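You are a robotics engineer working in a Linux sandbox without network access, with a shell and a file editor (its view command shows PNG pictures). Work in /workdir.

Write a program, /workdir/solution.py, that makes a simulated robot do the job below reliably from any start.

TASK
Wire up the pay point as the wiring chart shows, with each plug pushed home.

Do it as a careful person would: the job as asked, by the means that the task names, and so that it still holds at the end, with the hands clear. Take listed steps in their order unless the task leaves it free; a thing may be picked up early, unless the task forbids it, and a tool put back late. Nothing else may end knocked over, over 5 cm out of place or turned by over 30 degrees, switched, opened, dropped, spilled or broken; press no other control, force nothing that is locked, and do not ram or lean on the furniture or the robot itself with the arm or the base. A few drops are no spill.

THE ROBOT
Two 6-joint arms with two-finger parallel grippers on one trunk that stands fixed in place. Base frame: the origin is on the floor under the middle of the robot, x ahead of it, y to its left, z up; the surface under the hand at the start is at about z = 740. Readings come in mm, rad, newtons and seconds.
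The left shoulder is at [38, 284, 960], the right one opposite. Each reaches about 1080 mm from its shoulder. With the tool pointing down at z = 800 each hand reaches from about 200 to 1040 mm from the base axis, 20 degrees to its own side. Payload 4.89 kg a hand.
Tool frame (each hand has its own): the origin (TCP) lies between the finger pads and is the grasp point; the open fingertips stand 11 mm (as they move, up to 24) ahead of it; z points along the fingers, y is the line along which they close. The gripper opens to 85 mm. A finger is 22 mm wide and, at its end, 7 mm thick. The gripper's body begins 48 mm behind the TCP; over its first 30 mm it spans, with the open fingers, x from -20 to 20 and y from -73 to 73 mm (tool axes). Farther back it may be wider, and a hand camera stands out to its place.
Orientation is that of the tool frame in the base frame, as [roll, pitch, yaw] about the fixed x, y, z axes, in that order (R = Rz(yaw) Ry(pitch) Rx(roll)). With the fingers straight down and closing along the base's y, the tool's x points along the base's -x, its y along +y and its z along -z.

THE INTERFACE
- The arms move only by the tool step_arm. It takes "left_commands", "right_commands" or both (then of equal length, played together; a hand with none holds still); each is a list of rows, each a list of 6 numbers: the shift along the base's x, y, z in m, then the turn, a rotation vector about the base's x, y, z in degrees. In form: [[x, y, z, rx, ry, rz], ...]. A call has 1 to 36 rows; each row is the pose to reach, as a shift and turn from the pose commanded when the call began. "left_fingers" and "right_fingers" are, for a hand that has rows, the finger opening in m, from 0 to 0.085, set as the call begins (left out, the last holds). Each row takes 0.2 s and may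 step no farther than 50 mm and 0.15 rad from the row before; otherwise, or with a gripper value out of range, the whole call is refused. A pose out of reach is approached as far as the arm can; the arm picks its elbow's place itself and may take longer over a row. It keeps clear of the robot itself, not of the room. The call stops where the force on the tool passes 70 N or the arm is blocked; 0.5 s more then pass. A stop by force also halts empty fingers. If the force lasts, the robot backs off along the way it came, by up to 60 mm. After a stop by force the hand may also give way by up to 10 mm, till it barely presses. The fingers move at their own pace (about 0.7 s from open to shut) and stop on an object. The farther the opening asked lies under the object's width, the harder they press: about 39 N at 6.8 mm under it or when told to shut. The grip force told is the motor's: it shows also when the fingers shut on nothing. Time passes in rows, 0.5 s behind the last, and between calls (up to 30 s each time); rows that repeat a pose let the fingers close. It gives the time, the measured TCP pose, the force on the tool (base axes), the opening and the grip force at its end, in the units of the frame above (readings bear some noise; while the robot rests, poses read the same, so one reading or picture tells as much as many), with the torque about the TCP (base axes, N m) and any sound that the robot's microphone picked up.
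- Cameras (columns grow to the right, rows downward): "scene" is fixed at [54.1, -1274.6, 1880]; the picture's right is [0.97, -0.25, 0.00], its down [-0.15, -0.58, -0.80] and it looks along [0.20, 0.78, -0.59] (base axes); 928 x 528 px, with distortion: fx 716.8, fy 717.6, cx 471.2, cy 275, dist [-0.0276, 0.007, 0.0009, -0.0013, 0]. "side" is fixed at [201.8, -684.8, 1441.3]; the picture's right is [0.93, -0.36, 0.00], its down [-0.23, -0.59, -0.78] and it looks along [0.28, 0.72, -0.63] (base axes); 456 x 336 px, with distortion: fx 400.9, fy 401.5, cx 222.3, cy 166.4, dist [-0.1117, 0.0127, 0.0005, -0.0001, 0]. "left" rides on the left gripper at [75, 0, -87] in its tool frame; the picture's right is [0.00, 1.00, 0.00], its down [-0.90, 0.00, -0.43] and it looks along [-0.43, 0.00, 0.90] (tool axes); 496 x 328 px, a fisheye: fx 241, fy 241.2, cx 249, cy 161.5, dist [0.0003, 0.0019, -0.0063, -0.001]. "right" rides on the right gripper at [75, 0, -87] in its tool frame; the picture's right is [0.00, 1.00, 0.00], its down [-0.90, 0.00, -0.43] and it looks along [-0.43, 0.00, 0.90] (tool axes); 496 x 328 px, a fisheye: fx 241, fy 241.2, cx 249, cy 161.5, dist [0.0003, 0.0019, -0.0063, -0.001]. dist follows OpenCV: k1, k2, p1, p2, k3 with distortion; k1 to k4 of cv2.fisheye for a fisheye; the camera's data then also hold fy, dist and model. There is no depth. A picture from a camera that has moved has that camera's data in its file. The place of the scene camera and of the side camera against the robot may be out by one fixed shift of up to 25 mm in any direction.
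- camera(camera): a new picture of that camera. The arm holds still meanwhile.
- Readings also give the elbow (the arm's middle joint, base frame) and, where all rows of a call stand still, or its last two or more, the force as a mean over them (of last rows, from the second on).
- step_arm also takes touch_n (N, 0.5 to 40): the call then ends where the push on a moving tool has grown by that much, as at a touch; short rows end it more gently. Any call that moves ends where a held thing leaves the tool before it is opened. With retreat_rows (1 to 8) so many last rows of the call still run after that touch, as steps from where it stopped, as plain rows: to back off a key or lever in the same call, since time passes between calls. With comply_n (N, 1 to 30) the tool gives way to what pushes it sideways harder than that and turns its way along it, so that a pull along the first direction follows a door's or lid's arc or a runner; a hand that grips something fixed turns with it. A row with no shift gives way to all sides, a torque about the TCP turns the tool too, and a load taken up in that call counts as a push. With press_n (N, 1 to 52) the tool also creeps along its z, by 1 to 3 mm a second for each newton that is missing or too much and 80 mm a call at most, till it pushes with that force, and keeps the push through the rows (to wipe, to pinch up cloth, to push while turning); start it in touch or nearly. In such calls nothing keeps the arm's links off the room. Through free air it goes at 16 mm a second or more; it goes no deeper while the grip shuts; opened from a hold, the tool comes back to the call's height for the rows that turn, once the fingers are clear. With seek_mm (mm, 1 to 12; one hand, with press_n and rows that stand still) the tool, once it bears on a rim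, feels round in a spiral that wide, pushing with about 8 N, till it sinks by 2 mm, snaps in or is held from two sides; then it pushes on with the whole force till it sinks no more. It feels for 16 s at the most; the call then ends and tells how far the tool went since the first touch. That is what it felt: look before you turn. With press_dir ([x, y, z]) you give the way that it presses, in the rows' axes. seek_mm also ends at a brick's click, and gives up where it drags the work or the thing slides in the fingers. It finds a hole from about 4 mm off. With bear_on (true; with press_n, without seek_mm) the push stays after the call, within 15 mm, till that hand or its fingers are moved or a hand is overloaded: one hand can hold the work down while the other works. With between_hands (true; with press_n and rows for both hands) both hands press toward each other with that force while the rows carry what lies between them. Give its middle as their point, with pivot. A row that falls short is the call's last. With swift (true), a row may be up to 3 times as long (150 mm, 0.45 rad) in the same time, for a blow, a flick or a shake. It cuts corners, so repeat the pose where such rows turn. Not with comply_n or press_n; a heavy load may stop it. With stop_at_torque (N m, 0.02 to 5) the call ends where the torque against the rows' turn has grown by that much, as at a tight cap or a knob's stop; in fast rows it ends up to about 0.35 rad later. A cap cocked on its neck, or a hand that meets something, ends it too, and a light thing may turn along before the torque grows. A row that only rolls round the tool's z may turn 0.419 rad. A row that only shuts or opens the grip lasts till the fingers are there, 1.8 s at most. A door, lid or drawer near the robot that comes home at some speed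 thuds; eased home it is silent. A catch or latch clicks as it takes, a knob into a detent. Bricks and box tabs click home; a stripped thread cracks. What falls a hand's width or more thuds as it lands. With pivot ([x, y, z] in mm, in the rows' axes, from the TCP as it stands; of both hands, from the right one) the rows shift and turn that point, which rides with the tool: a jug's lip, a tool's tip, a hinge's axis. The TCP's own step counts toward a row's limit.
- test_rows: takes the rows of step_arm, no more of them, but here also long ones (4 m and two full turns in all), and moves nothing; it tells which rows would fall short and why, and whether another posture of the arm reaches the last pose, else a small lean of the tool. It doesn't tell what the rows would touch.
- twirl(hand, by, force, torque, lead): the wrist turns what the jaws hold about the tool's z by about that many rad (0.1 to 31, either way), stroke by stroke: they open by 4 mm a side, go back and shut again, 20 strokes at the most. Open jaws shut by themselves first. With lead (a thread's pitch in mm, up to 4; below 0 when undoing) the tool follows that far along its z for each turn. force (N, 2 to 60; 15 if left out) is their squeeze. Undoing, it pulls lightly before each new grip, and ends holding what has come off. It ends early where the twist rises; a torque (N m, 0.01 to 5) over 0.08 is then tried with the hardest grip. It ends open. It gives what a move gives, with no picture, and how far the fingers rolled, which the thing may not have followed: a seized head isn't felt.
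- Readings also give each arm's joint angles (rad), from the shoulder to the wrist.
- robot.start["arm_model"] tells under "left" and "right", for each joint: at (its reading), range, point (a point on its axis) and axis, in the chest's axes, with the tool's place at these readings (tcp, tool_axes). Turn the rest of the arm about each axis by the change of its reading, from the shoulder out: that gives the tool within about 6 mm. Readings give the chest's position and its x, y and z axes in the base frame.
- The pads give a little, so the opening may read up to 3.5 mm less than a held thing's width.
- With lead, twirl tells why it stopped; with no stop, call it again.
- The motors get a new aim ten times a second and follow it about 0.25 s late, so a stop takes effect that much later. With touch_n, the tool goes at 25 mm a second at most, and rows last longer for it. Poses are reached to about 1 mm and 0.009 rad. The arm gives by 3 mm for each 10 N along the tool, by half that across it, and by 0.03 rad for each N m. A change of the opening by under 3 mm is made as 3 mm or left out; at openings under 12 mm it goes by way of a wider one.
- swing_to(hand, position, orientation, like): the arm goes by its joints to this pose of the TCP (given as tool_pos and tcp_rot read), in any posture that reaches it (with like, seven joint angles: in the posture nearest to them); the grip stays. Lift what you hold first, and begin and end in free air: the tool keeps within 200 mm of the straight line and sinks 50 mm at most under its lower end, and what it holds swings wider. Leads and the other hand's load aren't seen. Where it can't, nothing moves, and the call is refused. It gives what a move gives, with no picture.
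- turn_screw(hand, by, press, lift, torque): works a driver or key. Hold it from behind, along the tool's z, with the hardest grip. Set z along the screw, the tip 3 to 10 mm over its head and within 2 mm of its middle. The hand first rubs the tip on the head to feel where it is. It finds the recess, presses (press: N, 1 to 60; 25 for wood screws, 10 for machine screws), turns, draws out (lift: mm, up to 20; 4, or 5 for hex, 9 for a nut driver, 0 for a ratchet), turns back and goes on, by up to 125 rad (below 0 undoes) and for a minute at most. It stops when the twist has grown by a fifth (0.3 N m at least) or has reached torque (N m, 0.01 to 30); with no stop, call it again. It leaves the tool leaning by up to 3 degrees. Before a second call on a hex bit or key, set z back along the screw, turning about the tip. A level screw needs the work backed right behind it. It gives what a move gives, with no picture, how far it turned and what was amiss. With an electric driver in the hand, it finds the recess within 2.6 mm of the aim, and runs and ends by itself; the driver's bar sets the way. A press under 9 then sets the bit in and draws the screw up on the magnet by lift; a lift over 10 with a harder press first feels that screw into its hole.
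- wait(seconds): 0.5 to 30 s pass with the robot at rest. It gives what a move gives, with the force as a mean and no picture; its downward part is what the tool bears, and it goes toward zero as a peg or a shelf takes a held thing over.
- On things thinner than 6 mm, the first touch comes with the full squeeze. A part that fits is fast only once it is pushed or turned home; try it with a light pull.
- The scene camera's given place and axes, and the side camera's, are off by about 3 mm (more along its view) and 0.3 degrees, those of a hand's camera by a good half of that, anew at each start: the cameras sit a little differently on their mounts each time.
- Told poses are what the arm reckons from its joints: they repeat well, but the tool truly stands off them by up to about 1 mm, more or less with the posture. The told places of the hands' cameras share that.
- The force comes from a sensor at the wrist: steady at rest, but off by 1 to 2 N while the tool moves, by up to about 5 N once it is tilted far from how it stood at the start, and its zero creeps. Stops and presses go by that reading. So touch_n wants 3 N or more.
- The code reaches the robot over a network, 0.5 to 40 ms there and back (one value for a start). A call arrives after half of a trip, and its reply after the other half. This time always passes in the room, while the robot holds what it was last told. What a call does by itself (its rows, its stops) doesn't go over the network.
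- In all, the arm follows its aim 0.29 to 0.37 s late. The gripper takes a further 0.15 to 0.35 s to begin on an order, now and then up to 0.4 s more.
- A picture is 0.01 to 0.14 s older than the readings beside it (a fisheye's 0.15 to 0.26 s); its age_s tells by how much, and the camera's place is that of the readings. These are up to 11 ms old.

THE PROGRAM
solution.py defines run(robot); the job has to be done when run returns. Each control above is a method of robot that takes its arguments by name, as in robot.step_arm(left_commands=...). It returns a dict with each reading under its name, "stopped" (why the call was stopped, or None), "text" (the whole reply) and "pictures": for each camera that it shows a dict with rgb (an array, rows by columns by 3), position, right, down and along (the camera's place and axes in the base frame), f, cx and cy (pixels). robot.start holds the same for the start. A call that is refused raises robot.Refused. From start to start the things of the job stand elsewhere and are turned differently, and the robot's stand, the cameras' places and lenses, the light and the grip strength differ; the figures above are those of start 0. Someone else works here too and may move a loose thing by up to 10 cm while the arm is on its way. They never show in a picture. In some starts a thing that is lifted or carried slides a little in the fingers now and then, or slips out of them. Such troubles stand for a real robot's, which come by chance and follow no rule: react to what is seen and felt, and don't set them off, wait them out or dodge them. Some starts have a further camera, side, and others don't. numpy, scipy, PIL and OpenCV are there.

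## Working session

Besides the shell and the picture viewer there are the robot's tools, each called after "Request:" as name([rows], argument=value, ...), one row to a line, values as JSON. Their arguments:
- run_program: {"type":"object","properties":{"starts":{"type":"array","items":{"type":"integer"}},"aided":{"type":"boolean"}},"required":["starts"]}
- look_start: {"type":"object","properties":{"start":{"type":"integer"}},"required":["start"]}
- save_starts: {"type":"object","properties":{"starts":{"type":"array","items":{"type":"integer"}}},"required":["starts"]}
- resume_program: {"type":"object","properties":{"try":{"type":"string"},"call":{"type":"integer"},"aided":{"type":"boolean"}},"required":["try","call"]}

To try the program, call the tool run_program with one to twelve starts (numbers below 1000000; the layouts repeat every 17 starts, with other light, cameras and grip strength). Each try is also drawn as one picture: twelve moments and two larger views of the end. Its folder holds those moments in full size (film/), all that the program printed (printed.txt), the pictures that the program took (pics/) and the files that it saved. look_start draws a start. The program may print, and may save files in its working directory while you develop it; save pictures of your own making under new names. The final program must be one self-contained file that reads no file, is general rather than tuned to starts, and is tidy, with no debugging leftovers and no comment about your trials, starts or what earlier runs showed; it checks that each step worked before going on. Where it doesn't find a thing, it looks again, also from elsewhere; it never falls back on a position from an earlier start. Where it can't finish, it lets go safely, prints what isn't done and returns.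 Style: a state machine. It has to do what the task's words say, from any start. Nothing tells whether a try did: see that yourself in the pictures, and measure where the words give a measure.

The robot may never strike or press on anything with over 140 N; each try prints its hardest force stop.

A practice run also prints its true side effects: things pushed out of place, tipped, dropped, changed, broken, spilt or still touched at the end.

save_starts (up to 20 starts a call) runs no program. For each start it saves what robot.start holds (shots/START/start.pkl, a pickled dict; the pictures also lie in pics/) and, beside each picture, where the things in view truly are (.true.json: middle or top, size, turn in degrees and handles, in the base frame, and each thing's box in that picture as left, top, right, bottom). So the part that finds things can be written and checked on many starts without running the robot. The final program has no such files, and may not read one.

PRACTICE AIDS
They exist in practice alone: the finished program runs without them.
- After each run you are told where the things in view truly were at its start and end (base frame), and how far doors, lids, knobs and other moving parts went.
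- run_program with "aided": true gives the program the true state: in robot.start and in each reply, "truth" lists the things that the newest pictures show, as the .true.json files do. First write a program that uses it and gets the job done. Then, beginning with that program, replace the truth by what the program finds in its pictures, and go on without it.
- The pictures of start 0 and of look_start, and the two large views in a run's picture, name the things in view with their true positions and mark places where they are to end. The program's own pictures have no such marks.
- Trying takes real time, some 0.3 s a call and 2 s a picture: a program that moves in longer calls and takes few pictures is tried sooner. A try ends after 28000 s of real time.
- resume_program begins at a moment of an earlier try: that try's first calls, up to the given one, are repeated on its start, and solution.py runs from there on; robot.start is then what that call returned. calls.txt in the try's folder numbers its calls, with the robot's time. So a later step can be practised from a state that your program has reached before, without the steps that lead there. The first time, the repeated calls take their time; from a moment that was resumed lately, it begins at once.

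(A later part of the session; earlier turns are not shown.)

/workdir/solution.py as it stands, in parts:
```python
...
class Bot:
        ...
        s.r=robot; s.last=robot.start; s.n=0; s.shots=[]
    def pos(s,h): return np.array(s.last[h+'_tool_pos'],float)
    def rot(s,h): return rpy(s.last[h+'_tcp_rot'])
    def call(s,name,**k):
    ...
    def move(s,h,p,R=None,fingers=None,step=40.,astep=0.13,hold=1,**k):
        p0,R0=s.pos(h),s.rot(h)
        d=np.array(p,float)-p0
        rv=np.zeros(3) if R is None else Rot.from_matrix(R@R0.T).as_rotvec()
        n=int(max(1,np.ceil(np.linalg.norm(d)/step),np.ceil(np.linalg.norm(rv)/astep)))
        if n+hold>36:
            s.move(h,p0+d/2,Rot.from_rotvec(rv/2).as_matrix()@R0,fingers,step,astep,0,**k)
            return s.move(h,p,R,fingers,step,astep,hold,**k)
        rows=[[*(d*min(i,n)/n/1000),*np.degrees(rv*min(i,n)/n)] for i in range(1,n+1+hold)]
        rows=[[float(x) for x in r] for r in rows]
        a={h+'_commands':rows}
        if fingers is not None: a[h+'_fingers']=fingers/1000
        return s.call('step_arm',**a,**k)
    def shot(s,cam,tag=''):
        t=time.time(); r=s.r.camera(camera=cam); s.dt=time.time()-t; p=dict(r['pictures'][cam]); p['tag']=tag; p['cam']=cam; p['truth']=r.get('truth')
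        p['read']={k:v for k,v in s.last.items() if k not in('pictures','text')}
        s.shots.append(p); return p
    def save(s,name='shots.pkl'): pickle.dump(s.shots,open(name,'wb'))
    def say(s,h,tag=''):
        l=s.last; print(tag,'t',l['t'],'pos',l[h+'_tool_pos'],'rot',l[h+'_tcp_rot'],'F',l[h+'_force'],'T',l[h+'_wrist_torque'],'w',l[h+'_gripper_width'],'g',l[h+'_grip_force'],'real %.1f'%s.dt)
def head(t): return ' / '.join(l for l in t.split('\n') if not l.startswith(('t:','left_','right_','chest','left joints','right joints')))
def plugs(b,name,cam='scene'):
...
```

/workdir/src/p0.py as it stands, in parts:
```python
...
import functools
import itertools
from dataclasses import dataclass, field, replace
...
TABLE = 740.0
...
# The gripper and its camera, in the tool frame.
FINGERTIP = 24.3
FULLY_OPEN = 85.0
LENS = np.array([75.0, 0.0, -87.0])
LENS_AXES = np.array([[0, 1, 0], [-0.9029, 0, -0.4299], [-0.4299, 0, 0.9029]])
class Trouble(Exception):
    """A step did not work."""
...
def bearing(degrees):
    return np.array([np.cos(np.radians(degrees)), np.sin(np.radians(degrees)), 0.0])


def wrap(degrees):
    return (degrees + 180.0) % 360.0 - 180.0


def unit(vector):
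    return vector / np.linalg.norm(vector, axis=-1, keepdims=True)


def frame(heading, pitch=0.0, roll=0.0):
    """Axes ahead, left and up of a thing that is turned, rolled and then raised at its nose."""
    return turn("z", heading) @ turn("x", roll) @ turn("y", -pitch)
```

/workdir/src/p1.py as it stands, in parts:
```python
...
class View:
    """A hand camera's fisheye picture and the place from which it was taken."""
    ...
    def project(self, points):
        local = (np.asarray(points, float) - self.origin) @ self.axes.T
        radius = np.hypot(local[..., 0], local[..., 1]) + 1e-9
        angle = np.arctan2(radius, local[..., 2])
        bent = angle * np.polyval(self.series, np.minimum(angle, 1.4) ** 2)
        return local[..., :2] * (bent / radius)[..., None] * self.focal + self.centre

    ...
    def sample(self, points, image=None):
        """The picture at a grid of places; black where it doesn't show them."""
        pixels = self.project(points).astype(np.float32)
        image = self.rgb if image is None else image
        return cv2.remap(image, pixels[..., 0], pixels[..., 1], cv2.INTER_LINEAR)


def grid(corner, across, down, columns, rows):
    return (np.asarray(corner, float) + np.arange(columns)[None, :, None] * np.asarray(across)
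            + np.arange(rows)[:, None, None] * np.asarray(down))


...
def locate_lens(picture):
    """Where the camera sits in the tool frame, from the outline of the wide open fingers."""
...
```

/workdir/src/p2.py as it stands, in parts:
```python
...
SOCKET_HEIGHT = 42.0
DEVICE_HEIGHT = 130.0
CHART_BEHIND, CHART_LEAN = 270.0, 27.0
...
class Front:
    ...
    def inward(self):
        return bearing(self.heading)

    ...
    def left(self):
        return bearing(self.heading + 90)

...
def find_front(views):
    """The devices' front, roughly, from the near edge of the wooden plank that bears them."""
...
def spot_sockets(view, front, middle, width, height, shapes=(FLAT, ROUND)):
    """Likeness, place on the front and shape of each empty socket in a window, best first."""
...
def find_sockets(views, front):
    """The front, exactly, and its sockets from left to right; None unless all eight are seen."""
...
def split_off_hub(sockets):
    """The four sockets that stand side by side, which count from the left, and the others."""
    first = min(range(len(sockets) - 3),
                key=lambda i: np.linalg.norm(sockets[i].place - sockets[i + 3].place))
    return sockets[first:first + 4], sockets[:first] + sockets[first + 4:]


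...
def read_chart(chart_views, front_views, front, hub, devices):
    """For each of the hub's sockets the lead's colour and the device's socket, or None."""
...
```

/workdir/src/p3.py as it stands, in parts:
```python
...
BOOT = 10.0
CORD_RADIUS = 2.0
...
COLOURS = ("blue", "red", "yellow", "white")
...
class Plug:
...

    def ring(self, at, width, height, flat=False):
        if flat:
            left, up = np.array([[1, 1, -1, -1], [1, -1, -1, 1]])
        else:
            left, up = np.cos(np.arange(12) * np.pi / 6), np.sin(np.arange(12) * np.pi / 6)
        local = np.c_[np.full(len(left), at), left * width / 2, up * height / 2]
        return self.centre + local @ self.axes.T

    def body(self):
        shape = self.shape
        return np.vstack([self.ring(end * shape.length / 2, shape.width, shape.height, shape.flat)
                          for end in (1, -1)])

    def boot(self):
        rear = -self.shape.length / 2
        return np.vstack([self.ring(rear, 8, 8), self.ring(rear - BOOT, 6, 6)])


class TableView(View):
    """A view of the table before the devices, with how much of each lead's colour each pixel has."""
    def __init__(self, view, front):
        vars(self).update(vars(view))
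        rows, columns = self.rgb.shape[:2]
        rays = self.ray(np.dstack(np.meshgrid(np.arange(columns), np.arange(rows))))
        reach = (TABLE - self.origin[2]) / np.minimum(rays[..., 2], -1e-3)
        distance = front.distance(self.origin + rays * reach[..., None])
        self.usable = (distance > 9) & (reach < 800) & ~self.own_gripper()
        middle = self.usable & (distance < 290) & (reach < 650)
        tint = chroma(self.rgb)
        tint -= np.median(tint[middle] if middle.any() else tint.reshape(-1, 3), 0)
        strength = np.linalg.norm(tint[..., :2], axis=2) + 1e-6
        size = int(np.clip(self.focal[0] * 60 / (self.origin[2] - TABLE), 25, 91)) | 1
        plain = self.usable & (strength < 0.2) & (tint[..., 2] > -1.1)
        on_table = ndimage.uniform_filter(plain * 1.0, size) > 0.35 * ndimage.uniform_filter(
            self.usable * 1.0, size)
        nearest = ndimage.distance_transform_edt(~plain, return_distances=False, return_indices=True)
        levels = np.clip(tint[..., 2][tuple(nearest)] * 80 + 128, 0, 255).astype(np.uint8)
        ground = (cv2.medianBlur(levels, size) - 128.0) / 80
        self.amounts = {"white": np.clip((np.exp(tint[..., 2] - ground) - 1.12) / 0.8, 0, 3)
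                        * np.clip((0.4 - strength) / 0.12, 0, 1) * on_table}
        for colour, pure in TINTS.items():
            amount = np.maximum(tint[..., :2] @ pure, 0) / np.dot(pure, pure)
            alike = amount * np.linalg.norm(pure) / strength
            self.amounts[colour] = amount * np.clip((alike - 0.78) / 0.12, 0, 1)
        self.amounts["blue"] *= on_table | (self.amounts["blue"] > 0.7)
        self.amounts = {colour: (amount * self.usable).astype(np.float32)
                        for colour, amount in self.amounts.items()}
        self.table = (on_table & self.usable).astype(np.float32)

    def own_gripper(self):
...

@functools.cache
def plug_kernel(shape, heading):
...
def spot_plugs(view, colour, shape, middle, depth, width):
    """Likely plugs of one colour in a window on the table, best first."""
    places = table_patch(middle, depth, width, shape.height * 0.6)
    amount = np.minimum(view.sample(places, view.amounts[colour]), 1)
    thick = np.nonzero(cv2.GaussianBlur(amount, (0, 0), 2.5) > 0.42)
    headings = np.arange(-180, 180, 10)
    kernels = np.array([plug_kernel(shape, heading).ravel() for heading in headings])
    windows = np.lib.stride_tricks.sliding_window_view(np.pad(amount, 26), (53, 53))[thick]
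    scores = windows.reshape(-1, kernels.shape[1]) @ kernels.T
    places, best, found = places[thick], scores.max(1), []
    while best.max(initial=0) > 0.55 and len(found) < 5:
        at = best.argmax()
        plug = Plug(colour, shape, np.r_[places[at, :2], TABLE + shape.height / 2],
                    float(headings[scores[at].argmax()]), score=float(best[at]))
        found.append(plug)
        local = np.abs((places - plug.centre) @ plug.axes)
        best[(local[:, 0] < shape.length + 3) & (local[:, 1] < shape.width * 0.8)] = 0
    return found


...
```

```bash
cd /workdir && python - <<'E'
s=open('src/p0.py').read().replace('FINGERTIP = 24.3','FINGERTIP = 24.8'); open('src/p0.py','w').write(s)
s=open('src/p3.py').read()
s=s.replace('''        self.table = (on_table & self.usable).astype(np.float32)
''','''        self.plain = plain.astype(np.float32)
''')
s=s.replace("local = np.abs((places - plug.centre) @ plug.axes)\n        best[(local[:, 0] < shape.length + 3) & (local[:, 1] < shape.width * 0.8)] = 0","best[plug.takes_up(places)] = 0")
s=s.replace('''    def ring(self''','''    def takes_up(self, places):
        local = (places - self.centre) @ frame(self.heading)
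        return (np.abs(local[..., 0] + 7) < 36) & (np.abs(local[..., 1]) < self.shape.width * 0.8)

    def ring(self''')
s=s.replace('''@functools.cache''','''def table_depth(views, front):
    """How far the table's near edge lies before the devices."""
    places = grid(np.r_[front.point[:2], TABLE] - 150 * front.inward + 400 * front.left,
                  -4 * front.left, -2 * front.inward, 200, 200)
    bare = np.max([view.sample(places, view.plain) for view in views], 0).mean(1)
    return 150.0 + 2 * np.argmax(np.r_[bare, 0] < 0.55)


@functools.cache''')
s+='''
def clutter(views, places, plug=None):
    """How much of any lead the views show at these places, leaving the given plug out."""
    layers = []
    for view in views:
        amount = np.minimum(sum(view.amounts.values()), 1)
        if plug is not None:
            own = np.zeros(amount.shape, np.uint8)
            for part in (plug.body(), plug.boot(), plug.nose()):
                cv2.fillConvexPoly(own, cv2.convexHull(view.project(part).round().astype(np.int32)), 1)
            amount = amount * ~ndimage.binary_dilation(own, iterations=3)
        layers.append(view.sample(places, amount))
    return np.max(layers, 0)

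'''
s=s.replace('''    def boot(self):''','''    def nose(self):
        end = self.shape.length / 2
        return np.vstack([self.ring(end, 9, 5), self.ring(end + self.shape.nose, 9, 5)])

    def boot(self):''')
open('src/p3.py','w').write(s)
E
cat > src/p4.py <<'E'

# ---------------------------------------------------------------- the hands

@dataclass(frozen=True, eq=False)
class Pose:
    """The middle between the shut fingertips, and how the hand stands.

    Heading is the way that its camera faces, tilt how far the fingers are swung that way.
    """
    tip: np.ndarray
    heading: float = 0.0
    tilt: float = 0.0
    roll: float = 0.0

    @property
    def axes(self):
        return frame(self.heading, self.tilt, self.roll) * [-1, 1, -1]

    @property
    def tcp(self):
        return self.tip - FINGERTIP * self.axes[:, 2]

    @property
    def angles(self):
        return np.array([self.heading, self.tilt, self.roll])

    def shifted(self, by):
        return replace(self, tip=self.tip + by)

    def at_height(self, height):
        return replace(self, tip=np.r_[self.tip[:2], TABLE + height])

    def row_to(self, other):
        twist = Rotation.from_matrix(other.axes @ self.axes.T).as_rotvec(degrees=True)
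        return [float(value) for value in (*(other.tcp - self.tcp) / 1000, *twist)]


def steps_through(poses, step):
    """The poses from the first on through the others, at most a step or 7.5 degrees apart."""
    steps = []
    for a, b in zip(poses, poses[1:]):
        count = int(np.ceil(max(np.linalg.norm(b.tcp - a.tcp) / step,
                                np.linalg.norm(b.angles - a.angles) / 7.5, 0.5)))
        steps += [Pose(a.tip + (b.tip - a.tip) * share, *(a.angles + (b.angles - a.angles) * share))
                  for share in np.arange(1, count + 1) / count]
    return steps


class Rig:
    """The robot, its newest readings, and the sounds heard since they were last cleared."""

    def __init__(self, robot):
        self.robot, self.readings, self.sounds = robot, robot.start, []
        self.hands = (Hand(self, "left", 1), Hand(self, "right", -1))

    def step(self, **arguments):
        try:
            self.readings = self.robot.step_arm(**arguments)
        except self.robot.Refused as refusal:
            raise Trouble(f"a move was refused: {refusal}") from refusal
        for line in self.readings["text"].splitlines():
            if line.startswith("heard"):
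                self.sounds += re.findall(r"snap|pop", line)
        return self.readings["stopped"]

    def move(self, routes, openings=None, step=42.0, settle=2, **options):
        """Leads the hands through their poses together; False if a force stopped them."""
        starts = {hand: hand.pose for hand in routes}
        steps = {hand: steps_through([starts[hand], *poses], step) for hand, poses in routes.items()}
        count = max(map(len, steps.values())) + settle
        for first in range(0, count, 24):
            arguments = dict(options)
            for hand, poses in steps.items():
                part = [poses[min(i, len(poses) - 1)] for i in range(first, min(first + 24, count))]
                arguments[hand.name + "_commands"] = [starts[hand].row_to(pose) for pose in part]
                starts[hand] = part[-1]
                if first == 0 and hand in (openings or {}):
                    arguments[hand.name + "_fingers"] = float(openings[hand]) / 1000
            if self.step(**arguments):
                return False
        return True


class Hand:
    def __init__(self, rig, name, side):
        self.rig, self.name, self.side, self.lens = rig, name, side, LENS

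    def read(self, what):
        return np.array(self.rig.readings[f"{self.name}_{what}"], float)

    @property
    def opening(self):
        return float(self.read("gripper_width"))

    @property
    def pose(self):
        axes = Rotation.from_euler("xyz", self.read("tcp_rot")).as_matrix()
        heading, roll, dip = Rotation.from_matrix(axes * [-1, 1, -1]).as_euler("ZXY", degrees=True)
        joints = np.degrees(self.read("joint angles"))
        wound = self.side * (joints[-1] - joints[0])
        return Pose(self.read("tool_pos") + FINGERTIP * axes[:, 2], wound + wrap(heading - wound),
                    -dip, roll)

    def picture(self):
        return self.rig.robot.camera(camera=self.name)["pictures"][self.name]

    def view(self, picture=None):
        pose = self.pose
        return View(picture or self.picture(), pose.tcp + pose.axes @ self.lens,
                    LENS_AXES @ pose.axes.T)

    def move(self, *poses, opening=None, **options):
        return self.rig.move({self: poses}, None if opening is None else {self: opening}, **options)

    def go(self, *poses, **options):
        """A move that has to arrive."""
        if not self.move(*poses, **options) or np.linalg.norm(self.pose.tip - poses[-1].tip) > 8:
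            raise Trouble(f"the {self.name} hand did not get where it was sent")

    def grip(self, opening):
        self.rig.step(**{self.name + "_commands": [[0.0] * 6] * 2,
                         self.name + "_fingers": float(opening) / 1000})

    def reaches(self, poses):
        start = self.pose
        steps = steps_through([start, *poses], 60)
        chosen = np.unique(np.linspace(0, len(steps) - 1, 36).round().astype(int))
        rows = [start.row_to(steps[i]) for i in chosen]
        try:
            reply = self.rig.robot.test_rows(**{self.name + "_commands": rows})
        except self.rig.robot.Refused:
            return False
        return "fall short" not in reply["text"]

E
sed -i 's/^import itertools$/import itertools\nimport re/' src/p0.py
cat > src/p5.py <<'E'

# ---------------------------------------------------------------- room for the hand

GRIP_TILT = 12.0
GRIP_DEPTH = 16.0


def hand_outline(opening):
    """Points on the outside of the gripper and its camera, in the tool's axes from the fingertips."""
    half = opening / 2
    sections = ((0, 11, half + 7), (6, 11, half + 13), (30, 11, half + 13), (45, 14, half + 30),
                (70, 18.5, half * 0.6 + 46), (95, 18.5, 64 + half / 5), (120, 30, 60), (200, 45, 45))
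    backs, thick, wide = np.array(sections).T
    points = [[x * np.interp(back, backs, thick), y * np.interp(back, backs, wide), -back]
              for back in np.r_[0:100:6, 120, 160, 200] for x in (-1, 0, 1) for y in (-1, 1)]
    points += itertools.product((-57, 60, 95), (-24, 24), (-104, -144))
    return np.array(points, float)


class Station:
    """The pay point: where it stands, which lead goes where, and the room that it leaves a hand."""

    def __init__(self, front, sockets, depth):
        self.front, self.sockets, self.depth = front, sockets, depth
        self.middle = np.mean([socket.place for socket in sockets if socket.on_hub], 0)

    def empty(self, colour=None):
        return [socket for socket in self.sockets
                if not socket.filled and colour in (None, socket.colour)]

    def seated_plug(self, socket):
        return Plug(socket.colour, socket.shape,
                    socket.place - self.front.inward * socket.shape.length / 2, self.front.heading)

    def room(self, pose, opening):
        """The least gap between the hand and the devices, their plank and the plugs in them."""
        points = pose.tip + hand_outline(opening) @ pose.axes.T
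        distance, height = self.front.distance(points), points[:, 2] - TABLE
        over_hub = np.abs((points - self.middle) @ self.front.left) < 110
        gaps = [np.maximum(distance, height - np.where(over_hub, HUB_HEIGHT, DEVICE_HEIGHT)),
                np.maximum(distance + 34, height - SIGN_HEIGHT), np.maximum(distance - 6, height - 12)]
        for socket in self.sockets:
            if socket.filled:
                local = np.abs((points - socket.place) @ frame(self.front.heading))
                gaps.append((local - [48, 9, 8]).max(1))
        return np.min(gaps)

    def way_is_clear(self, poses, opening):
        return all(self.room(pose, opening) > 2 for pose in steps_through(poses, 12))


@dataclass
class Grip:
    """A way to take a plug off the table; a ready one also serves to plug it in."""
    pose: Pose
    opening: float
    cost: float
    ready: bool


def grips_for(plug, station, views):
    """The grips for which the fingers find bare table and the hand has room, best first."""
    shape, axes = plug.shape, frame(plug.heading)
    point = np.r_[plug.along(shape.length / 2 - GRIP_DEPTH)[:2], TABLE]
    along, aside = np.arange(-12, 12.1), np.arange(-30, 30.1)
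    beside = clutter(views, grid(point + axes @ [along[0], aside[0], CORD_RADIUS], axes[:, 1],
                                 axes[:, 0], len(aside), len(along)), plug) > 0.5
    grips = []
    for spare, tight in ((16, 0.0), (11, 0.3), (7, 0.8)):
        opening = shape.width + spare
        in_the_way = beside[:, np.abs(aside) < opening / 2 + 8].sum()
        if in_the_way > 12:
            continue
        for (flip, tilt), roll in itertools.product(
                ((0, GRIP_TILT), (0, 0), (180, 0), (180, GRIP_TILT)), (0, 6, -6, 12, -12, 18, -18, 24, -24)):
            lift = 11 * np.sin(np.radians(tilt)) + (opening / 2 + 7) * abs(np.sin(np.radians(roll)))
            pose = Pose(point + lift * Z, wrap(plug.heading + flip), tilt, roll)
            if station.room(pose, opening) > 3 and station.room(pose.shifted(30 * Z), opening) > 3:
                ready = flip == 0 and tilt == GRIP_TILT and abs(roll) <= 12
                cost = tight + abs(roll) / 6 + in_the_way / 12 + 2 * (not ready) + tilt / 30 * (not ready)
                grips.append(Grip(pose, opening, cost, ready))
    return sorted(grips, key=lambda grip: grip.cost)

E
python - <<'E'
s=open('/workdir/src/p2.py').read().replace('DEVICE_HEIGHT = 130.0','HUB_HEIGHT, DEVICE_HEIGHT, SIGN_HEIGHT = 80.0, 130.0, 162.0'); open('/workdir/src/p2.py','w').write(s)
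E
cat > src/p6.py <<'E'

# ---------------------------------------------------------------- the job

HOVER, CARRY, LOOK, TRAVEL = 45.0, 70.0, 85.0, 175.0


class Job:
    """A state machine: each state does one step, checks it and returns the next state."""

    def __init__(self, robot):
        self.rig = Rig(robot)
        self.station = None
        self.overview = []
        self.hand = self.plug = self.socket = self.grip = self.held = None
        self.setbacks = 0
        self.put_off = []

    def run(self):
        state = self.survey
        while state:
            try:
                state = state()
            except Trouble as trouble:
                print("Setback:", trouble)
                self.setbacks += 1
                state = self.recover if self.station and self.setbacks < 12 else self.give_up

    # ------------------------------------------------------------ getting about

    def spread(self, left, right, **options):
        routes = {}
        for hand, pose in zip(self.rig.hands, (left, right)):
            now = hand.pose
            low = now.tip[2] < min(pose.tip[2], TABLE + TRAVEL)
            routes[hand] = [now.at_height(min(pose.tip[2] - TABLE, TRAVEL))] * bool(low) + [pose]
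        if not self.rig.move(routes, {hand: FULLY_OPEN for hand in routes}, **options):
            raise Trouble("a hand met something on its way")

    def look_both(self, x, ys, height, tilt):
        self.spread(*(Pose(np.array([x, y, TABLE + height]), 0, tilt) for y in ys))
        return [hand.view() for hand in self.rig.hands]

    def parked(self, hand):
        return Pose(np.array([370, hand.side * 390, TABLE + 340.0]))

    def route_to(self, hand, pose, opening):
        now = hand.pose
        if min(now.tip[2], pose.tip[2]) >= TABLE + CARRY and self.station.way_is_clear([now, pose], opening):
            return [pose]
        for height in (LOOK, TRAVEL):
            route = [now.at_height(max(height, now.tip[2] - TABLE)), pose.at_height(height), pose]
            if self.station.way_is_clear(route[:2], opening):
                break
        return route

    # ------------------------------------------------------------ states

    def survey(self):
        for x in (345, 420, 300):
            tops = self.look_both(x, (170, -170), 280, 0)
            front = find_front(tops)
            if front:
                break
        else:
            raise Trouble("the pay point was not found")
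        face = front.point[0]
        self.spread(*(Pose(np.array([face - 20, y, TABLE + 275]), 0, 58) for y in (130, -130)))
        charts = []
        for hand in self.rig.hands:
            picture = hand.picture()
            hand.lens = locate_lens(picture)
            charts.append(hand.view(picture))
        fronts = []
        for back, height in ((76, 125), (95, 140), (60, 150)):
            for ys in ((270, -60), (165, -165), (60, -270)):
                fronts += self.look_both(max(face - back, 424), ys, height, 33)
            found = find_sockets(fronts[-6:], front) or find_sockets(fronts, front)
            if found:
                break
        else:
            raise Trouble("the sockets were not all found")
        front, sockets = found
        hub, devices = split_off_hub(sockets)
        for ys in ((230, -70), (70, -230), (150, -150), None):
            wiring = read_chart(charts, fronts, front, hub, devices)
            if wiring:
                break
            if ys is None:
                raise Trouble("the chart could not be read")
            charts += self.look_both(face + 20, ys, 320, 48)
        for number, (socket, (colour, device)) in enumerate(zip(hub, wiring), 1):
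            socket.colour = device.colour = colour
            socket.on_hub = True
            socket.name, device.name = f"hub socket {number}", f"the device for hub socket {number}"
        self.station = Station(front, sockets, table_depth([TableView(top, front) for top in tops], front))
        return self.find

    def loose_plugs(self, views):
        station, plugs = self.station, []
        middle = station.middle - station.front.inward * (station.depth + 20) / 2
        for colour in COLOURS:
            empty = station.empty(colour)
            if not empty:
                continue
            spotted = [plug for view in views
                       for plug in spot_plugs(view, colour, empty[0].shape, middle, station.depth + 20, 1240)
                       if not self.is_seated(plug, view)]
            kept = []
            for plug in sorted(spotted, key=lambda plug: -plug.score):
                if len(kept) < len(empty) and not any(other.takes_up(plug.centre) for other in kept):
                    kept.append(plug)
            plugs += kept
        return plugs

    def is_seated(self, plug, view):
        sight = unit(plug.centre - view.origin)
        return any(np.linalg.norm(np.cross(sight, self.station.seated_plug(socket).along(-8) - view.origin)) < 22
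                   for socket in self.station.sockets if socket.filled and socket.colour == plug.colour)

    def find(self):
        station = self.station
        if not station.empty():
            return self.finish
        middle = station.middle[1] / 2
        views = self.look_both(station.front.point[0] - 165, (middle + 170, middle - 170), 280, 0)
        self.overview = [TableView(view, station.front) for view in views]
        self.loose = self.loose_plugs(self.overview)
        choices = [plug for plug in self.loose
                   if not any(colour == plug.colour and np.linalg.norm(place - plug.centre) < 12
                              for colour, place in self.put_off)]
        if not choices:
            raise Trouble("no plug can be taken")
        self.plug = min(choices, key=lambda plug: station.front.distance(plug.centre)
                        - 150 * (len(station.empty(plug.colour)) == 1) - 200 * plug.score)
        self.socket = self.socket_for(self.plug)
        return self.examine

    def socket_for(self, plug):
        """Of a lead's two plugs, the one on the left as they lie goes to the socket on the left."""
        empty = self.station.empty(plug.colour)
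        mates = [other for other in self.loose if other.colour == plug.colour and other is not plug]
        if len(empty) == 2 and mates:
            return empty[int((mates[0].centre - plug.centre) @ bearing(plug.heading + 90) > 0)]
        return min(empty, key=lambda socket: np.linalg.norm(socket.place - plug.centre))

    def hands_for(self, plug):
        lean = plug.centre[1] + self.socket.place[1]
        return sorted(self.rig.hands, key=lambda hand: -hand.side * lean)

    def examine(self):
        station, plug = self.station, self.plug
        front = station.front
        ahead = min(25, front.distance(plug.centre) - 40)
        spots = [Pose(np.r_[plug.centre[:2], TABLE + LOOK] + ahead * front.inward + aside * front.left,
                      front.heading) for aside in (42, -42)]
        for hand in self.hands_for(plug):
            other = next(each for each in self.rig.hands if each is not hand)
            other.go(*self.route_to(other, self.parked(other), FULLY_OPEN))
            poses = spots[::hand.side]
            route = self.route_to(hand, poses[0], FULLY_OPEN)
            if not hand.reaches(route + poses[1:]):
                continue
            self.hand = hand
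            hand.go(*route, opening=FULLY_OPEN)
            views = [TableView(hand.view(), front)]
            hand.go(poses[1])
            views.append(TableView(hand.view(), front))
            spotted = [found for view in views
                       for found in spot_plugs(view, plug.colour, plug.shape, plug.centre, 60, 60)]
            if not spotted:
                self.put_off.append((plug.colour, plug.centre))
                return self.find
            best = max(spotted, key=lambda found: found.score - np.linalg.norm(found.centre - plug.centre) / 50)
            self.plug = fit_plug(views, fit_plug(views, best))
            self.close_views = views
            grips = grips_for(self.plug, station, views)
            if not grips:
                break
            tried = set()
            for grip in grips:
                kind = (grip.pose.heading, grip.pose.tilt)
                if kind in tried:
                    continue
                tried.add(kind)
                for heading in sorted({grip.pose.heading, grip.pose.heading - 360 * np.sign(grip.pose.heading)}, key=abs):
                    self.grip = replace(grip, pose=replace(grip.pose, heading=heading))
                    route = self.route_to(hand, self.grip.pose.shifted(HOVER * Z), grip.opening) + [self.grip.pose]
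                    if grip.ready:
                        route += self.carry_route(self.grip.pose, self.before_socket(Pose(np.zeros(3), 0, GRIP_TILT), -GRIP_DEPTH * -X))
                    if abs(heading) < 205 and hand.reaches(route):
                        return self.grasp
        self.put_off.append((plug.colour, plug.centre))
        return self.find

    def before_socket(self, upright, reach, gap=22.0):
        front = self.station.front
        tip = self.socket.place - front.inward * (self.socket.shape.nose + gap) - frame(front.heading) @ reach
        return Pose(tip, front.heading, upright.tilt)

    def carry_route(self, start, end):
        front = self.station.front
        for lane in (90, 130, 170, 210):
            lifted = start.at_height(CARRY)
            out = replace(lifted, roll=0).shifted(-front.inward * max(lane - front.distance(start.tip), 0))
            over = end.at_height(CARRY).shifted(-front.inward * max(lane - front.distance(end.tip), 0))
            if self.station.way_is_clear([lifted, out, over], 17):
                break
        return [lifted, out, over, end]

    def grasp(self):
        hand, grip, plug = self.hand, self.grip, self.plug
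        hand.go(*self.route_to(hand, grip.pose.shifted(HOVER * Z), FULLY_OPEN), opening=grip.opening, step=30)
        seen = fit_plug([TableView(hand.view(), self.station.front)], plug)
        if seen.score < 0.5 or np.linalg.norm(seen.centre - plug.centre) > 5:
            raise Trouble(f"the {plug.colour} plug is no longer where it was seen")
        if not hand.move(grip.pose.shifted(7 * Z), step=5, settle=2, touch_n=5):
            raise Trouble(f"a finger met something above the {plug.colour} plug")
        hand.move(grip.pose.shifted(-6 * Z), step=2, settle=0, touch_n=4)
        floor = hand.pose.tip[2]
        if floor - grip.pose.tip[2] > 2.5:
            raise Trouble(f"a finger met something beside the {plug.colour} plug")
        hand.move(replace(grip.pose, tip=np.r_[grip.pose.tip[:2], floor + 2]))
        hand.grip(0)
        pose = hand.pose
        reach = (plug.along(plug.shape.length / 2) - pose.tip) @ frame(pose.heading, plug.pitch) * [1, 0, 1]
        self.held = (reach, pose.tilt - plug.pitch)
        if abs(hand.opening - plug.shape.width) > 2:
            raise Trouble(f"the fingers shut to {hand.opening:.0f} mm on the {plug.colour} plug")
        return self.carry if grip.ready else self.lay_down

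    def carry(self):
        hand = self.hand
        reach, tilt = self.held
        end = self.before_socket(Pose(np.zeros(3), 0, tilt), reach)
        hand.go(*self.carry_route(hand.pose, end), step=20, touch_n=10)
        if abs(hand.opening - self.plug.shape.width) > 2:
            raise Trouble(f"the {self.plug.colour} plug slipped from the fingers")
        return self.insert

    def insert(self):
        hand, socket, front = self.hand, self.socket, self.station.front
        reach, tilt = self.held
        start = self.before_socket(Pose(np.zeros(3), 0, tilt), reach)
        seen = spot_sockets(hand.view(), front, socket.place, 8, 8, (socket.shape,))
        if seen:
            off = (seen[0][1] - socket.place) @ frame(front.heading)
            start = start.shifted(front.left * off[1])
        mouth = start.shifted(22 * front.inward)
        self.rig.sounds.clear()
        hand.move(mouth.shifted(-8 * front.inward), step=5, touch_n=5)
        for attempt in range(3):
            hand.move(mouth.shifted(8 * front.inward), step=2, settle=0, touch_n=4)
            if attempt:
                pivot = mouth.tip + frame(front.heading) @ reach + front.inward * socket.shape.nose - mouth.tcp
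                self.rig.step(**{hand.name + "_commands": [[0.0] * 6] * 5}, press_n=9, seek_mm=4,
                              press_dir=front.inward.tolist(), pivot=pivot.tolist())
            now = hand.pose
            hand.move(replace(mouth, tip=now.tip + (socket.shape.nose + 16) * front.inward), step=2, settle=0, touch_n=40)
            if "snap" in self.rig.sounds:
                socket.filled = True
                return self.release
            hand.move(hand.pose.shifted(-12 * front.inward), step=4)
            hand.move(mouth.shifted(-8 * front.inward), step=4)
        raise Trouble(f"the {socket.colour} plug did not go into {socket.name}")

    def release(self):
        hand = self.hand
        hand.grip(self.plug.shape.width + 10)
        self.held = None
        self.put_off.clear()
        pose = hand.pose
        hand.go(pose.shifted(-50 * pose.axes[:, 2]), step=12, settle=0)
        return self.find

    def lay_down(self):
        hand, front = self.hand, self.station.front
        pose = hand.pose
        target = Pose(pose.tip - front.inward * max(125 - front.distance(pose.tip), 0), pose.heading, pose.tilt)
        hand.move(pose.at_height(40), target.at_height(40), step=10, touch_n=10)
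        hand.move(target.at_height(0), step=4, touch_n=4, settle=0)
        hand.grip(self.plug.shape.width + 12)
        self.held = None
        hand.go(hand.pose.at_height(LOOK), step=15, settle=0)
        return self.find

    def recover(self):
        hand = self.hand
        if self.held and hand.opening > 5:
            return self.lay_down
        self.held = None
        hand.move(hand.pose.at_height(max(LOOK, hand.pose.tip[2] - TABLE)), step=15, settle=0)
        return self.find

    def finish(self):
        self.spread(*(self.parked(hand) for hand in self.rig.hands))
        print("All leads are plugged in as the chart shows.")

    def give_up(self):
        print("Not done:", [socket.name for socket in self.station.empty()] if self.station else "all")


def run(robot):
    Job(robot).run()
E
cat > src/dev.py <<'E'


# ======== development wrapper
import pickle as _pk, time as _t, builtins as _b, traceback as _tb
_log=open('log.txt','w'); _shots=[]; _T0=_t.time()
np.set_printoptions(suppress=True,linewidth=200,precision=1)
def L(*a): _b.print(*a,file=_log,flush=True)
def print(*a): L('PRINT',*a); _b.print(*a)
class _Spy:
    def __init__(s,r): s.r=r; s.start=r.start; s.Refused=r.Refused; s.last=r.start; s.n=0; s.state=''; s.job=None; s.truth=[]
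    def camera(s,camera):
        o=s.r.camera(camera=camera); s.n+=1; p=dict(o['pictures'][camera]); j=s.job
        p.update(cam=camera,tag=s.state,n=s.n,truth=o.get('truth'),read={k:v for k,v in s.last.items() if k not in('pictures','text','truth')},lens=[h.lens for h in j.rig.hands if h.name==camera][0],
                 colour=j.plug and j.plug.colour, plug=j.plug and (j.plug.centre,j.plug.heading,j.plug.pitch,j.plug.roll), front=j.station and (j.station.front.point,j.station.front.heading,j.station.depth),
                 socks=j.station and [(k.place,k.colour,k.filled,k.on_hub) for k in j.station.sockets], held=j.held if isinstance(j.held,tuple) else None)
        _shots.append(p); s.truth=o.get('truth') or []; L('   #%d pic[%d]'%(s.n,len(_shots)-1),camera); return o
    def test_rows(s,**k):
        o=s.r.test_rows(**k); s.n+=1
        if 'fall short' in o['text']: L('   test:',o['text'][:200].replace('\n',' / '))
        return o
    def step_arm(s,**k):
        t=_t.time(); o=s.r.step_arm(**k); s.n+=1; s.last=o; j=s.job
        hs=[h for h in('left','right') if h+'_commands' in k]; h=hs[0]
        txt=' / '.join(l[:70] for l in o['text'].split('\n') if l and not l.startswith(('t:','left_','right_','chest','left joints','right joints')))
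        R=Rotation.from_euler('xyz',o[h+'_tcp_rot']).as_matrix(); tip=np.array(o[h+'_tool_pos'])+FINGERTIP*R[:,2]; e=Rotation.from_matrix(R*[-1,1,-1]).as_euler('ZXY',degrees=True)[[0,2,1]]*[1,-1,1]
        tr=[]
        if j.plug and o.get('truth') and len(hs)==1:
            tr=[(t['centre'],t['yaw'],t['tilt']) for t in o['truth'] if t['name']==j.plug.colour+' plug' and np.linalg.norm(t['centre']-tip)<30]
        L('   #%d t%.0f r%.1f'%(s.n,o['t'],_t.time()-t),'both' if len(hs)>1 else h[0],len(k[h+'_commands']),tip,e,'F',np.array(o[h+'_force']).round(),'w',o[h+'_gripper_width'],*tr,txt)
        return o
def _err(p,truth):
    T=[t for t in truth if t['name']==p.colour+' plug']
    if not T: return ''
    mid=p.along((p.shape.nose-BOOT)/2); t=min(T,key=lambda t:np.linalg.norm(t['centre']-mid))
    return 'err',(mid-t['centre'])@frame(p.heading),round((p.heading-t['yaw'])%180-90,1),'tilt',t['tilt'],'z',t['centre'][2]
_fit=fit_plug
def fit_plug(views,plug):
    p=_fit(views,plug); L('   fit',len(views),p.colour,p.centre,np.array([p.heading,p.pitch,p.roll]),'%.2f'%p.score,*_err(p,_spy.truth)); return p
_gf=grips_for
def grips_for(*a,**k):
    g=_gf(*a,**k); L('   grips',len(g),[(x.opening,x.pose.angles.round().tolist(),round(float(x.cost),1),bool(x.ready)) for x in g[:2]]); return g
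def run(robot):
    global _spy
    _spy=_Spy(robot); job=Job(_spy); _spy.job=job
    def wrapst(name):
        f=getattr(job,name)
        def g():
            _spy.state=name; L('==',name,'t%.0f real%.0f'%(_spy.last['t'],_t.time()-_T0),job.plug.colour if job.plug and name not in('find','finish') else '',job.socket.name if name in('carry',) else '')
            o=f()
            if name=='find': L('   loose',[(p.colour[0],p.centre[:2].round().tolist(),p.heading,round(p.score,2)) for p in getattr(job,'loose',[])])
            if name=='survey' and job.station: L('   station',job.station.front,job.station.depth,[h.lens for h in job.rig.hands])
            return o
        setattr(job,name,g)
    import inspect
    for n,f in vars(Job).items():
        if inspect.isfunction(f) and f.__code__.co_argcount==1 and n not in('run',): wrapst(n)
    try: job.run()
    except Exception: L(_tb.format_exc()); _b.print(_tb.format_exc()[-600:])
    finally:
        _pk.dump(_shots,open('shots.pkl','wb')); L('END t',_spy.last['t'],'real',_t.time()-_T0)
E
cat > build.sh <<'E'
#!/bin/bash
cd /workdir; cat src/p[0-9].py > solution.py; [ "$1" = final ] || cat src/dev.py >> solution.py; python -m py_compile solution.py
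E
chmod +x build.sh; ./build.sh
```

```text
(no output)
```

Request:
run_program(starts=[2], aided=true)

```text
start 2: the program ran to its end; ended at 418 s after 262 calls; force stops 0; side effects: none; picture: runs/012_start2/film.png
truly, at the start (base frame, mm): blue lead middle [374.0, -139.0, 742.0]; blue plug middle [345.0, 19.0, 746.0], turned -8.0 degrees; blue plug middle [392.0, 13.0, 746.0], turned -8.0 degrees; white lead middle [395.0, 273.0, 742.0]; white plug middle [349.0, 121.0, 746.0], turned 172.0 degrees; white plug middle [396.0, 114.0, 746.0], turned 172.0 degrees; red lead middle [315.0, -299.0, 742.0]; red plug middle [268.0, -146.0, 747.0], turned 9.0 degrees; red plug middle [315.0, -139.0, 747.0], turned 9.0 degrees; yellow lead middle [260.0, 211.0, 742.0]; yellow plug middle [242.0, 52.0, 747.0], turned -178.0 degrees; yellow plug middle [290.0, 54.0, 747.0], turned -178.0 degrees; wiring chart middle [769.0, 6.0, 873.0], turned -95.0 degrees
truly, at the end (base frame, mm): blue lead middle [341.0, -68.0, 759.0]; blue plug middle [483.0, 66.0, 782.0], turned -90.0 degrees; blue plug middle [483.0, -185.0, 782.0], turned -90.0 degrees; white lead middle [332.0, 99.0, 756.0]; white plug middle [483.0, 22.0, 782.0], turned -90.0 degrees; white plug middle [483.0, 180.0, 782.0], turned -90.0 degrees; red lead middle [362.0, -177.0, 749.0]; red plug middle [269.0, -114.0, 747.0], turned -20.0 degrees; red plug middle [485.0, -22.0, 782.0], turned -90.0 degrees; yellow lead middle [325.0, 74.0, 751.0]; yellow plug middle [206.0, -3.0, 747.0], turned -174.0 degrees; yellow plug middle [485.0, -66.0, 782.0], turned -90.0 degrees
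Setback: the left hand did not get where it was sent
Setback: the left hand did not get where it was sent
Setback: the red plug did not go into hub socket 3
Setback: the right hand did not get where it was sent
Setback: the right hand did not get where it was sent
Setback: no plug can be taken
Setback: no plug can be taken
Setback: no plug can be taken
Setback: no plug can be taken
Setback: no plug can be taken
Setback: no plug can be taken
Setback: no plug can be taken
Not done: ['the device for hub socket 3', 'the device for hub socket 4']
```

```bash
cd /workdir && cat > lg.sh <<'E'
#!/bin/bash
# compact log
sed -e 's/stopped in row \([0-9]*\) ([a-z]* hand): the force on the tool changed[^/]*/TOUCH\1 /' -e '/pic\[/d' -e 's/  */ /g' -e 's/\[ /[/g' -e 's/\.0\b//g' -e 's/\. / /g' runs/$1*/log.txt | cut -c1-${2:-200}
E
chmod +x lg.sh; ./lg.sh 012 | head -48; ./lg.sh 012 | grep -n -E "==|PRINT|fit 2|grips|test|END" | tail -n +12 | cut -c1-150 | grep -v -E "== (grasp|carry|release|insert)"
```

```text
== survey t0 real0 
 #1 t3 r2 both 11 [344.9 169.9 1020.5] [0.1 -0 0.1] F [-0 0 -0.] w 85.1 
 #4 t6 r1.8 both 10 [484 129.6 1014.6] [-0.1 57.7 0 ] F [-2 2 -0.] w 85.1 
 #7 t8 r1.4 both 7 [428.1 269.9 865.3] [-0.1 33.3 -0 ] F [-1 1 -0.] w 85.1 
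 #10 t9 r1.1 both 5 [428.3 164.6 864.5] [0.2 33 -0.1] F [-1 2 -0.] w 85.1 
 #13 t11 r1.2 both 6 [428 60.8 864.6] [-0.2 33 0.1] F [-0 2 0.] w 85.1 
 station Front(point=array([500.4, 0.3, 781.5]), heading=np.float64(0.0378157516293933)) 308 [array([76.3, 1.7, -88.7]), array([74.2, -0.5, -83.9])]
== find t11 real15 
 #16 t14 r2.1 both 9 [334.1 170.1 1021 ] [0.2 0.1 -0.1] F [0 -0 -0.] w 85.1 
 loose [('b', [394, 16], 80, 1.31), ('b', [346, 23], 80, 1.27), ('r', [268, -146], 100, 1.29), ('r', [314, -139], 100, 1.28), ('y', [242, 50], -90, 1.28), ('y', [290, 52], -90, 1.25), ('w', [397, 112]
== examine t14 real19 blue 
 #19 t17 r1.7 l 8 [370.6 390.2 1079.3] [-0.3 0.1 0.1] F [0 -0 -0.] w 85.1 
 #21 t19 r1.7 r 9 [418.9 -25.7 824.5] [-0.1 0.2 0 ] F [1 -0 0.] w 85.1 
 #23 t21 r1.1 r 4 [418.6 58 825 ] [0.3 -0.2 0.3] F [0 -0 -0.] w 85.1 
 fit 2 blue [392.8 14.3 746 ] [82.1 -0.5 -8.8] 0.91 err [-0.1 -0.6 0 ] 0.1 tilt 90 z 746
 fit 2 blue [392.8 14.3 746 ] [82.1 -0.6 -8.8] 0.89 err [-0.1 -0.6 0 ] 0.1 tilt 90 z 746
 grips 108 [(33, [82, 12, 0], 0, True), (28, [82, 12, 0], 0.3, True)]
== grasp t21 real25 blue 
 #26 t26 r3 r 17 [393.1 12.7 787.2] [82 12.3 -0 ] F [0 -0 0.] w 32.8 
 fit 1 blue [392.8 13.5 746 ] [81.6 -0.6 -3.1] 0.88 err [-0.9 -0.8 0 ] -0.4 tilt 90 z 746
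 #28 t28 r1.9 r 10 [392 12.6 749.6] [82 11.8 0.2] F [1 -0 1.] w 32.8 ([392, 13, 746], -8, 90) 
 #29 t30 r1.3 r 7 [392.8 12.3 740.7] [81.9 11.8 0.1] F [0 -1 1.] w 32.8 ([392, 13, 746], -8, 90) TOUCH7 
 #30 t32 r0.9 r 3 [392.4 13.1 742.9] [82.3 12 -0.4] F [1 0 1.] w 32.8 ([392, 13, 746], -8, 90) 
 #31 t33 r1.6 r 2 [392.5 13 742.8] [82.3 12 -0.4] F [0 0 0.] w 16.8 ([392, 13, 746], -8, 90) 
== carry t33 real35 blue the device for hub socket 1
 #32 t47 r32.6 r 21 [455.6 -185 778.4] [0.1 12.5 0.2] F [-0 -1 0.] w 17.3 ([456, -185, 782], -90, 91) 
== insert t47 real68 blue 
 #34 t48 r2.8 r 5 [470.1 -184.5 778.6] [0.1 12.9 -0.1] F [0 -0 -0.] w 17.3 ([470, -184, 782], -90, 91) 
 #35 t50 r3.6 r 8 [477.7 -185 778.7] [0.2 12.7 -0.1] F [1 1 0.] w 17.3 ([478, -185, 782], -90, 91) TOUCH6 
 #36 t53 r4.8 r 12 [484.7 -184.8 778.2] [-0.1 10.4 -0.1] F [1 0 0.] w 16.8 ([483, -185, 782], -90, 90) heard: snap / TOUCH12 
== release t53 real80 blue 
 #37 t55 r1.8 r 2 [484.4 -184.9 778 ] [-0.1 10.4 -0.1] F [0 0 -0.] w 26.9 ([483, -185, 782], -90, 90) 
 #38 t56 r1.1 r 5 [475.2 -184.7 827.7] [-0.1 10.4 -0.1] F [0 -0 -0.] w 26.9 
== find t56 real83 
 #39 t59 r1.7 both 10 [335.1 170.2 1019.7] [0.2 -0.1 -0.3] F [-0 0 0.] w 85.1 
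 loose [('b', [350, -52], 80, 1.3), ('r', [266, -145], 100, 1.31), ('r', [314, -139], 100, 1.28), ('y', [242, 50], -90, 1.29), ('y', [289, 52], -90, 1.24), ('w', [395, 112], -100, 1.23), ('w', [349, 1
== examine t59 real86 blue 
 #42 t62 r1.5 r 8 [370.3 -389.8 1079.6] [0.1 0.2 -0.1] F [0 -0 -0.] w 85.1 
 #44 t64 r1.5 l 9 [375.5 -9.6 824.9] [-0.2 0.3 0.3] F [-0 0 -0.] w 85.1 
 #46 t66 r1 l 5 [375.2 -93.6 825.3] [-0.2 -0.4 0 ] F [-0 1 -0.] w 85.1 
 fit 2 blue [351.4 -52.3 744.7] [82.7 -1.4 -10.6] 0.91 err [0.2 -0.1 -1.2] -0.3 tilt 90 z 746
 fit 2 blue [351.4 -52.3 744.8] [82.8 -1.2 -10.7] 0.89 err [0.2 -0.1 -1.2] -0.2 tilt 90 z 746
 grips 108 [(33, [83, 12, 0], 0, True), (28, [83, 12, 0], 0.3, True)]
== grasp t66 real92 blue 
 #49 t71 r2.8 l 17 [351.7 -53.7 787.5] [83.1 12.4 0 ] F [-0 1 0.] w 33.6 
 fit 1 blue [351.8 -52.2 744.8] [82.3 -1.3 -3.5] 0.86 err [0.4 -0.6 -1.2] -0.7 tilt 90 z 746
 #51 t74 r1.7 l 10 [351.5 -53.9 749.2] [82.7 11.9 -0.2] F [-0 1 0.] w 33.6 ([351, -54, 746], -7, 90) 
 #52 t75 r1.4 l 7 [351.1 -53.7 740.7] [82.8 11.9 -0.1] F [-0 1 1.] w 33.6 ([351, -54, 746], -7, 90) TOUCH7 
37:== examine t59 real86 blue 
41: fit 2 blue [351.4 -52.3 744.7] [82.7 -1.4 -10.6] 0.91 err [0.2 -0.1 -1.2] -0.3 tilt 90 z 746
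42: fit 2 blue [351.4 -52.3 744.8] [82.8 -1.2 -10.7] 0.89 err [0.2 -0.1 -1.2] -0.2 tilt 90 z 746
43: grips 108 [(33, [83, 12, 0], 0, True), (28, [83, 12, 0], 0.3, True)]
60:== find t100 real145 
63:== examine t102 real148 white 
67: fit 2 white [396.7 112.3 745.7] [-97.9 5.5 14.2] 0.80 err [0.1 1 -0.4] 0.1 tilt 90 z 746
68: fit 2 white [396.7 112.3 745.7] [-97.9 5.5 14.2] 0.79 err [0.1 1 -0.4] 0.1 tilt 90 z 746
69: grips 90 [(33, [-98, 12, 0], 0, True), (28, [-98, 12, 0], 0.3, True)]
86:PRINT Setback: the left hand did not get where it was sent
87:== recover t140 real196 white 
89:== find t141 real197 
92:== examine t144 real200 white 
96: fit 2 white [349.3 119.4 745.2] [-97.1 2.3 14.1] 0.78 err [0 0.5 -0.9] 0.9 tilt 90 z 746
97: fit 2 white [349.3 119.4 745.2] [-97.1 2.3 14.1] 0.77 err [0 0.5 -0.9] 0.9 tilt 90 z 746
98: grips 108 [(33, [-97, 12, 0], 0, True), (28, [-97, 12, 0], 0.3, True)]
115:PRINT Setback: the left hand did not get where it was sent
116:== recover t184 real265 white 
118:== find t185 real266 
121:== examine t188 real269 red 
125: fit 2 red [315.1 -139.8 748.7] [95.9 -7 3 ] 0.87 err [-0.8 -0 1.7] -2.1 tilt 90 z 747
126: fit 2 red [315 -140 749.3] [95.9 -6.8 3.1] 0.84 err [-1 0.1 2.3] -2.1 tilt 90 z 747
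127: grips 108 [(30, [96, 12, 0], 0, True), (25, [96, 12, 0], 0.3, True)]
153:PRINT Setback: the red plug did not go into hub socket 3
154:== recover t264 real415 red 
155:== lay_down t264 real415 red 
160:== find t275 real440 
163:== examine t278 real444 red 
167: fit 2 red [364 -23.4 746.8] [59.4 -1.4 0.8] 0.90 err [0.5 0.3 -0.2] -0.6 tilt 90 z 747
168: fit 2 red [364 -23.5 746.8] [59.4 -1.4 0.7] 0.88 err [0.5 0.3 -0.2] -0.6 tilt 90 z 747
169: grips 108 [(30, [59, 12, 0], 0, True), (25, [59, 12, 0], 0.3, True)]
186:PRINT Setback: the right hand did not get where it was sent
187:== recover t314 real503 red 
189:== find t315 real503 
192:== examine t318 real507 red 
196: fit 2 red [270 -113.4 746.2] [68.9 -2.3 2.4] 0.81 err [0.9 -0.7 -0.8] -1.1 tilt 90 z 747
197: fit 2 red [269.8 -113.6 746.5] [69.4 -0.9 2.6] 0.78 err [0.7 -0.6 -0.5] -0.6 tilt 90 z 747
198: grips 0 []
199:== find t325 real513 
202:== examine t328 real517 yellow 
206: fit 2 yellow [289.9 54.3 745.8] [-88.3 0.6 -1.2] 0.81 err [-0.3 -0.1 -1.2] -0.3 tilt 90 z 747
207: fit 2 yellow [289.9 54.5 745.9] [-88.4 0.9 -1 ] 0.79 err [-0.5 -0.1 -1.1] -0.4 tilt 90 z 747
208: grips 72 [(25, [-88, 12, 0], 1.3, True), (21, [-88, 12, 0], 1.4, True)]
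225:PRINT Setback: the right hand did not get where it was sent
226:== recover t371 real618 yellow 
228:== find t372 real618 
231:== examine t374 real622 red 
235: fit 2 red [269.9 -113.2 746 ] [69 -2.2 2.9] 0.81 err [1.1 -0.6 -1 ] -1 tilt 90 z 747
236: fit 2 red [269.8 -113.3 746.2] [69.2 -1.5 2.9] 0.78 err [0.9 -0.5 -0.8] -0.8 tilt 90 z 747
237: grips 0 []
238:== find t381 real628 
241:== examine t385 real632 yellow 
245: fit 2 yellow [205.1 -1.2 748.7] [-83.2 -2.9 -0.6] 0.86 err [-1.9 -0.7 1.7] 0.8 tilt 90 z 747
246: fit 2 yellow [205.1 -1.2 748.7] [-83.2 -2.9 -0.6] 0.84 err [-1.9 -0.7 1.7] 0.8 tilt 90 z 747
247: grips 108 [(30, [-83, 12, 0], 0, True), (25, [-83, 12, 0], 0.3, True)]
248: test: right hand would fall short: row 14, 15, 16 (row 14: the arm would meet the robot's body; short by 4 mm and 0 rad; another posture of the a
249: test: right hand would fall short: row 15 (row 15: the arm would meet the robot's body; short by 48 mm and 0 rad; no clear posture reaches the la
250: test: right hand would fall short: row 16 (row 16: the arm would meet the robot's body; short by 48 mm and 0 rad; no clear posture reaches the la
251: test: right hand would fall short: row 15, 16 (row 15: the arm would meet the robot's body; short by 4 mm and 0 rad; no clear posture reaches the
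255: fit 2 yellow [205.6 -1.3 748.5] [-82.7 -2.3 1.1] 0.86 err [-1.7 -0.2 1.5] 1.3 tilt 90 z 747
256: fit 2 yellow [205.6 -1.3 748.5] [-82.7 -2.2 1.1] 0.85 err [-1.8 -0.2 1.5] 1.3 tilt 90 z 747
257: grips 108 [(30, [-83, 12, 0], 0, True), (25, [-83, 12, 0], 0.3, True)]
258: test: left hand would fall short: row 15, 16, 30, 31 (row 15: the arm would meet the robot's body; short by 47 mm and 0 rad; no clear posture rea
259: test: left hand would fall short: row 15 (row 15: the arm would meet the robot's body; short by 48 mm and 0 rad; no clear posture reaches the las
260: test: left hand would fall short: row 16 (row 16: the arm would meet the robot's body; short by 48 mm and 0 rad; no clear posture reaches the las
261: test: left hand would fall short: row 17 (row 17: the arm would meet the robot's body; short by 47 mm and 0 rad; no clear posture reaches the las
262:== find t400 real650 
264:PRINT Setback: no plug can be taken
265:== recover t404 real653 yellow 
267:== find t405 real654 
269:PRINT Setback: no plug can be taken
270:== recover t406 real656 yellow 
272:== find t407 real657 
274:PRINT Setback: no plug can be taken
275:== recover t409 real659 yellow 
277:== find t410 real660 
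279:PRINT Setback: no plug can be taken
280:== recover t411 real662 yellow 
282:== find t412 real663 
284:PRINT Setback: no plug can be taken
285:== recover t413 real665 yellow 
287:== find t414 real666 
289:PRINT Setback: no plug can be taken
290:== recover t415 real668 yellow 
292:== find t416 real669 
294:PRINT Setback: no plug can be taken
295:== give_up t418 real671 yellow 
296:PRINT Not done: ['the device for hub socket 3', 'the device for hub socket 4']
297:END t 417.7 real 671.3159818649292
```

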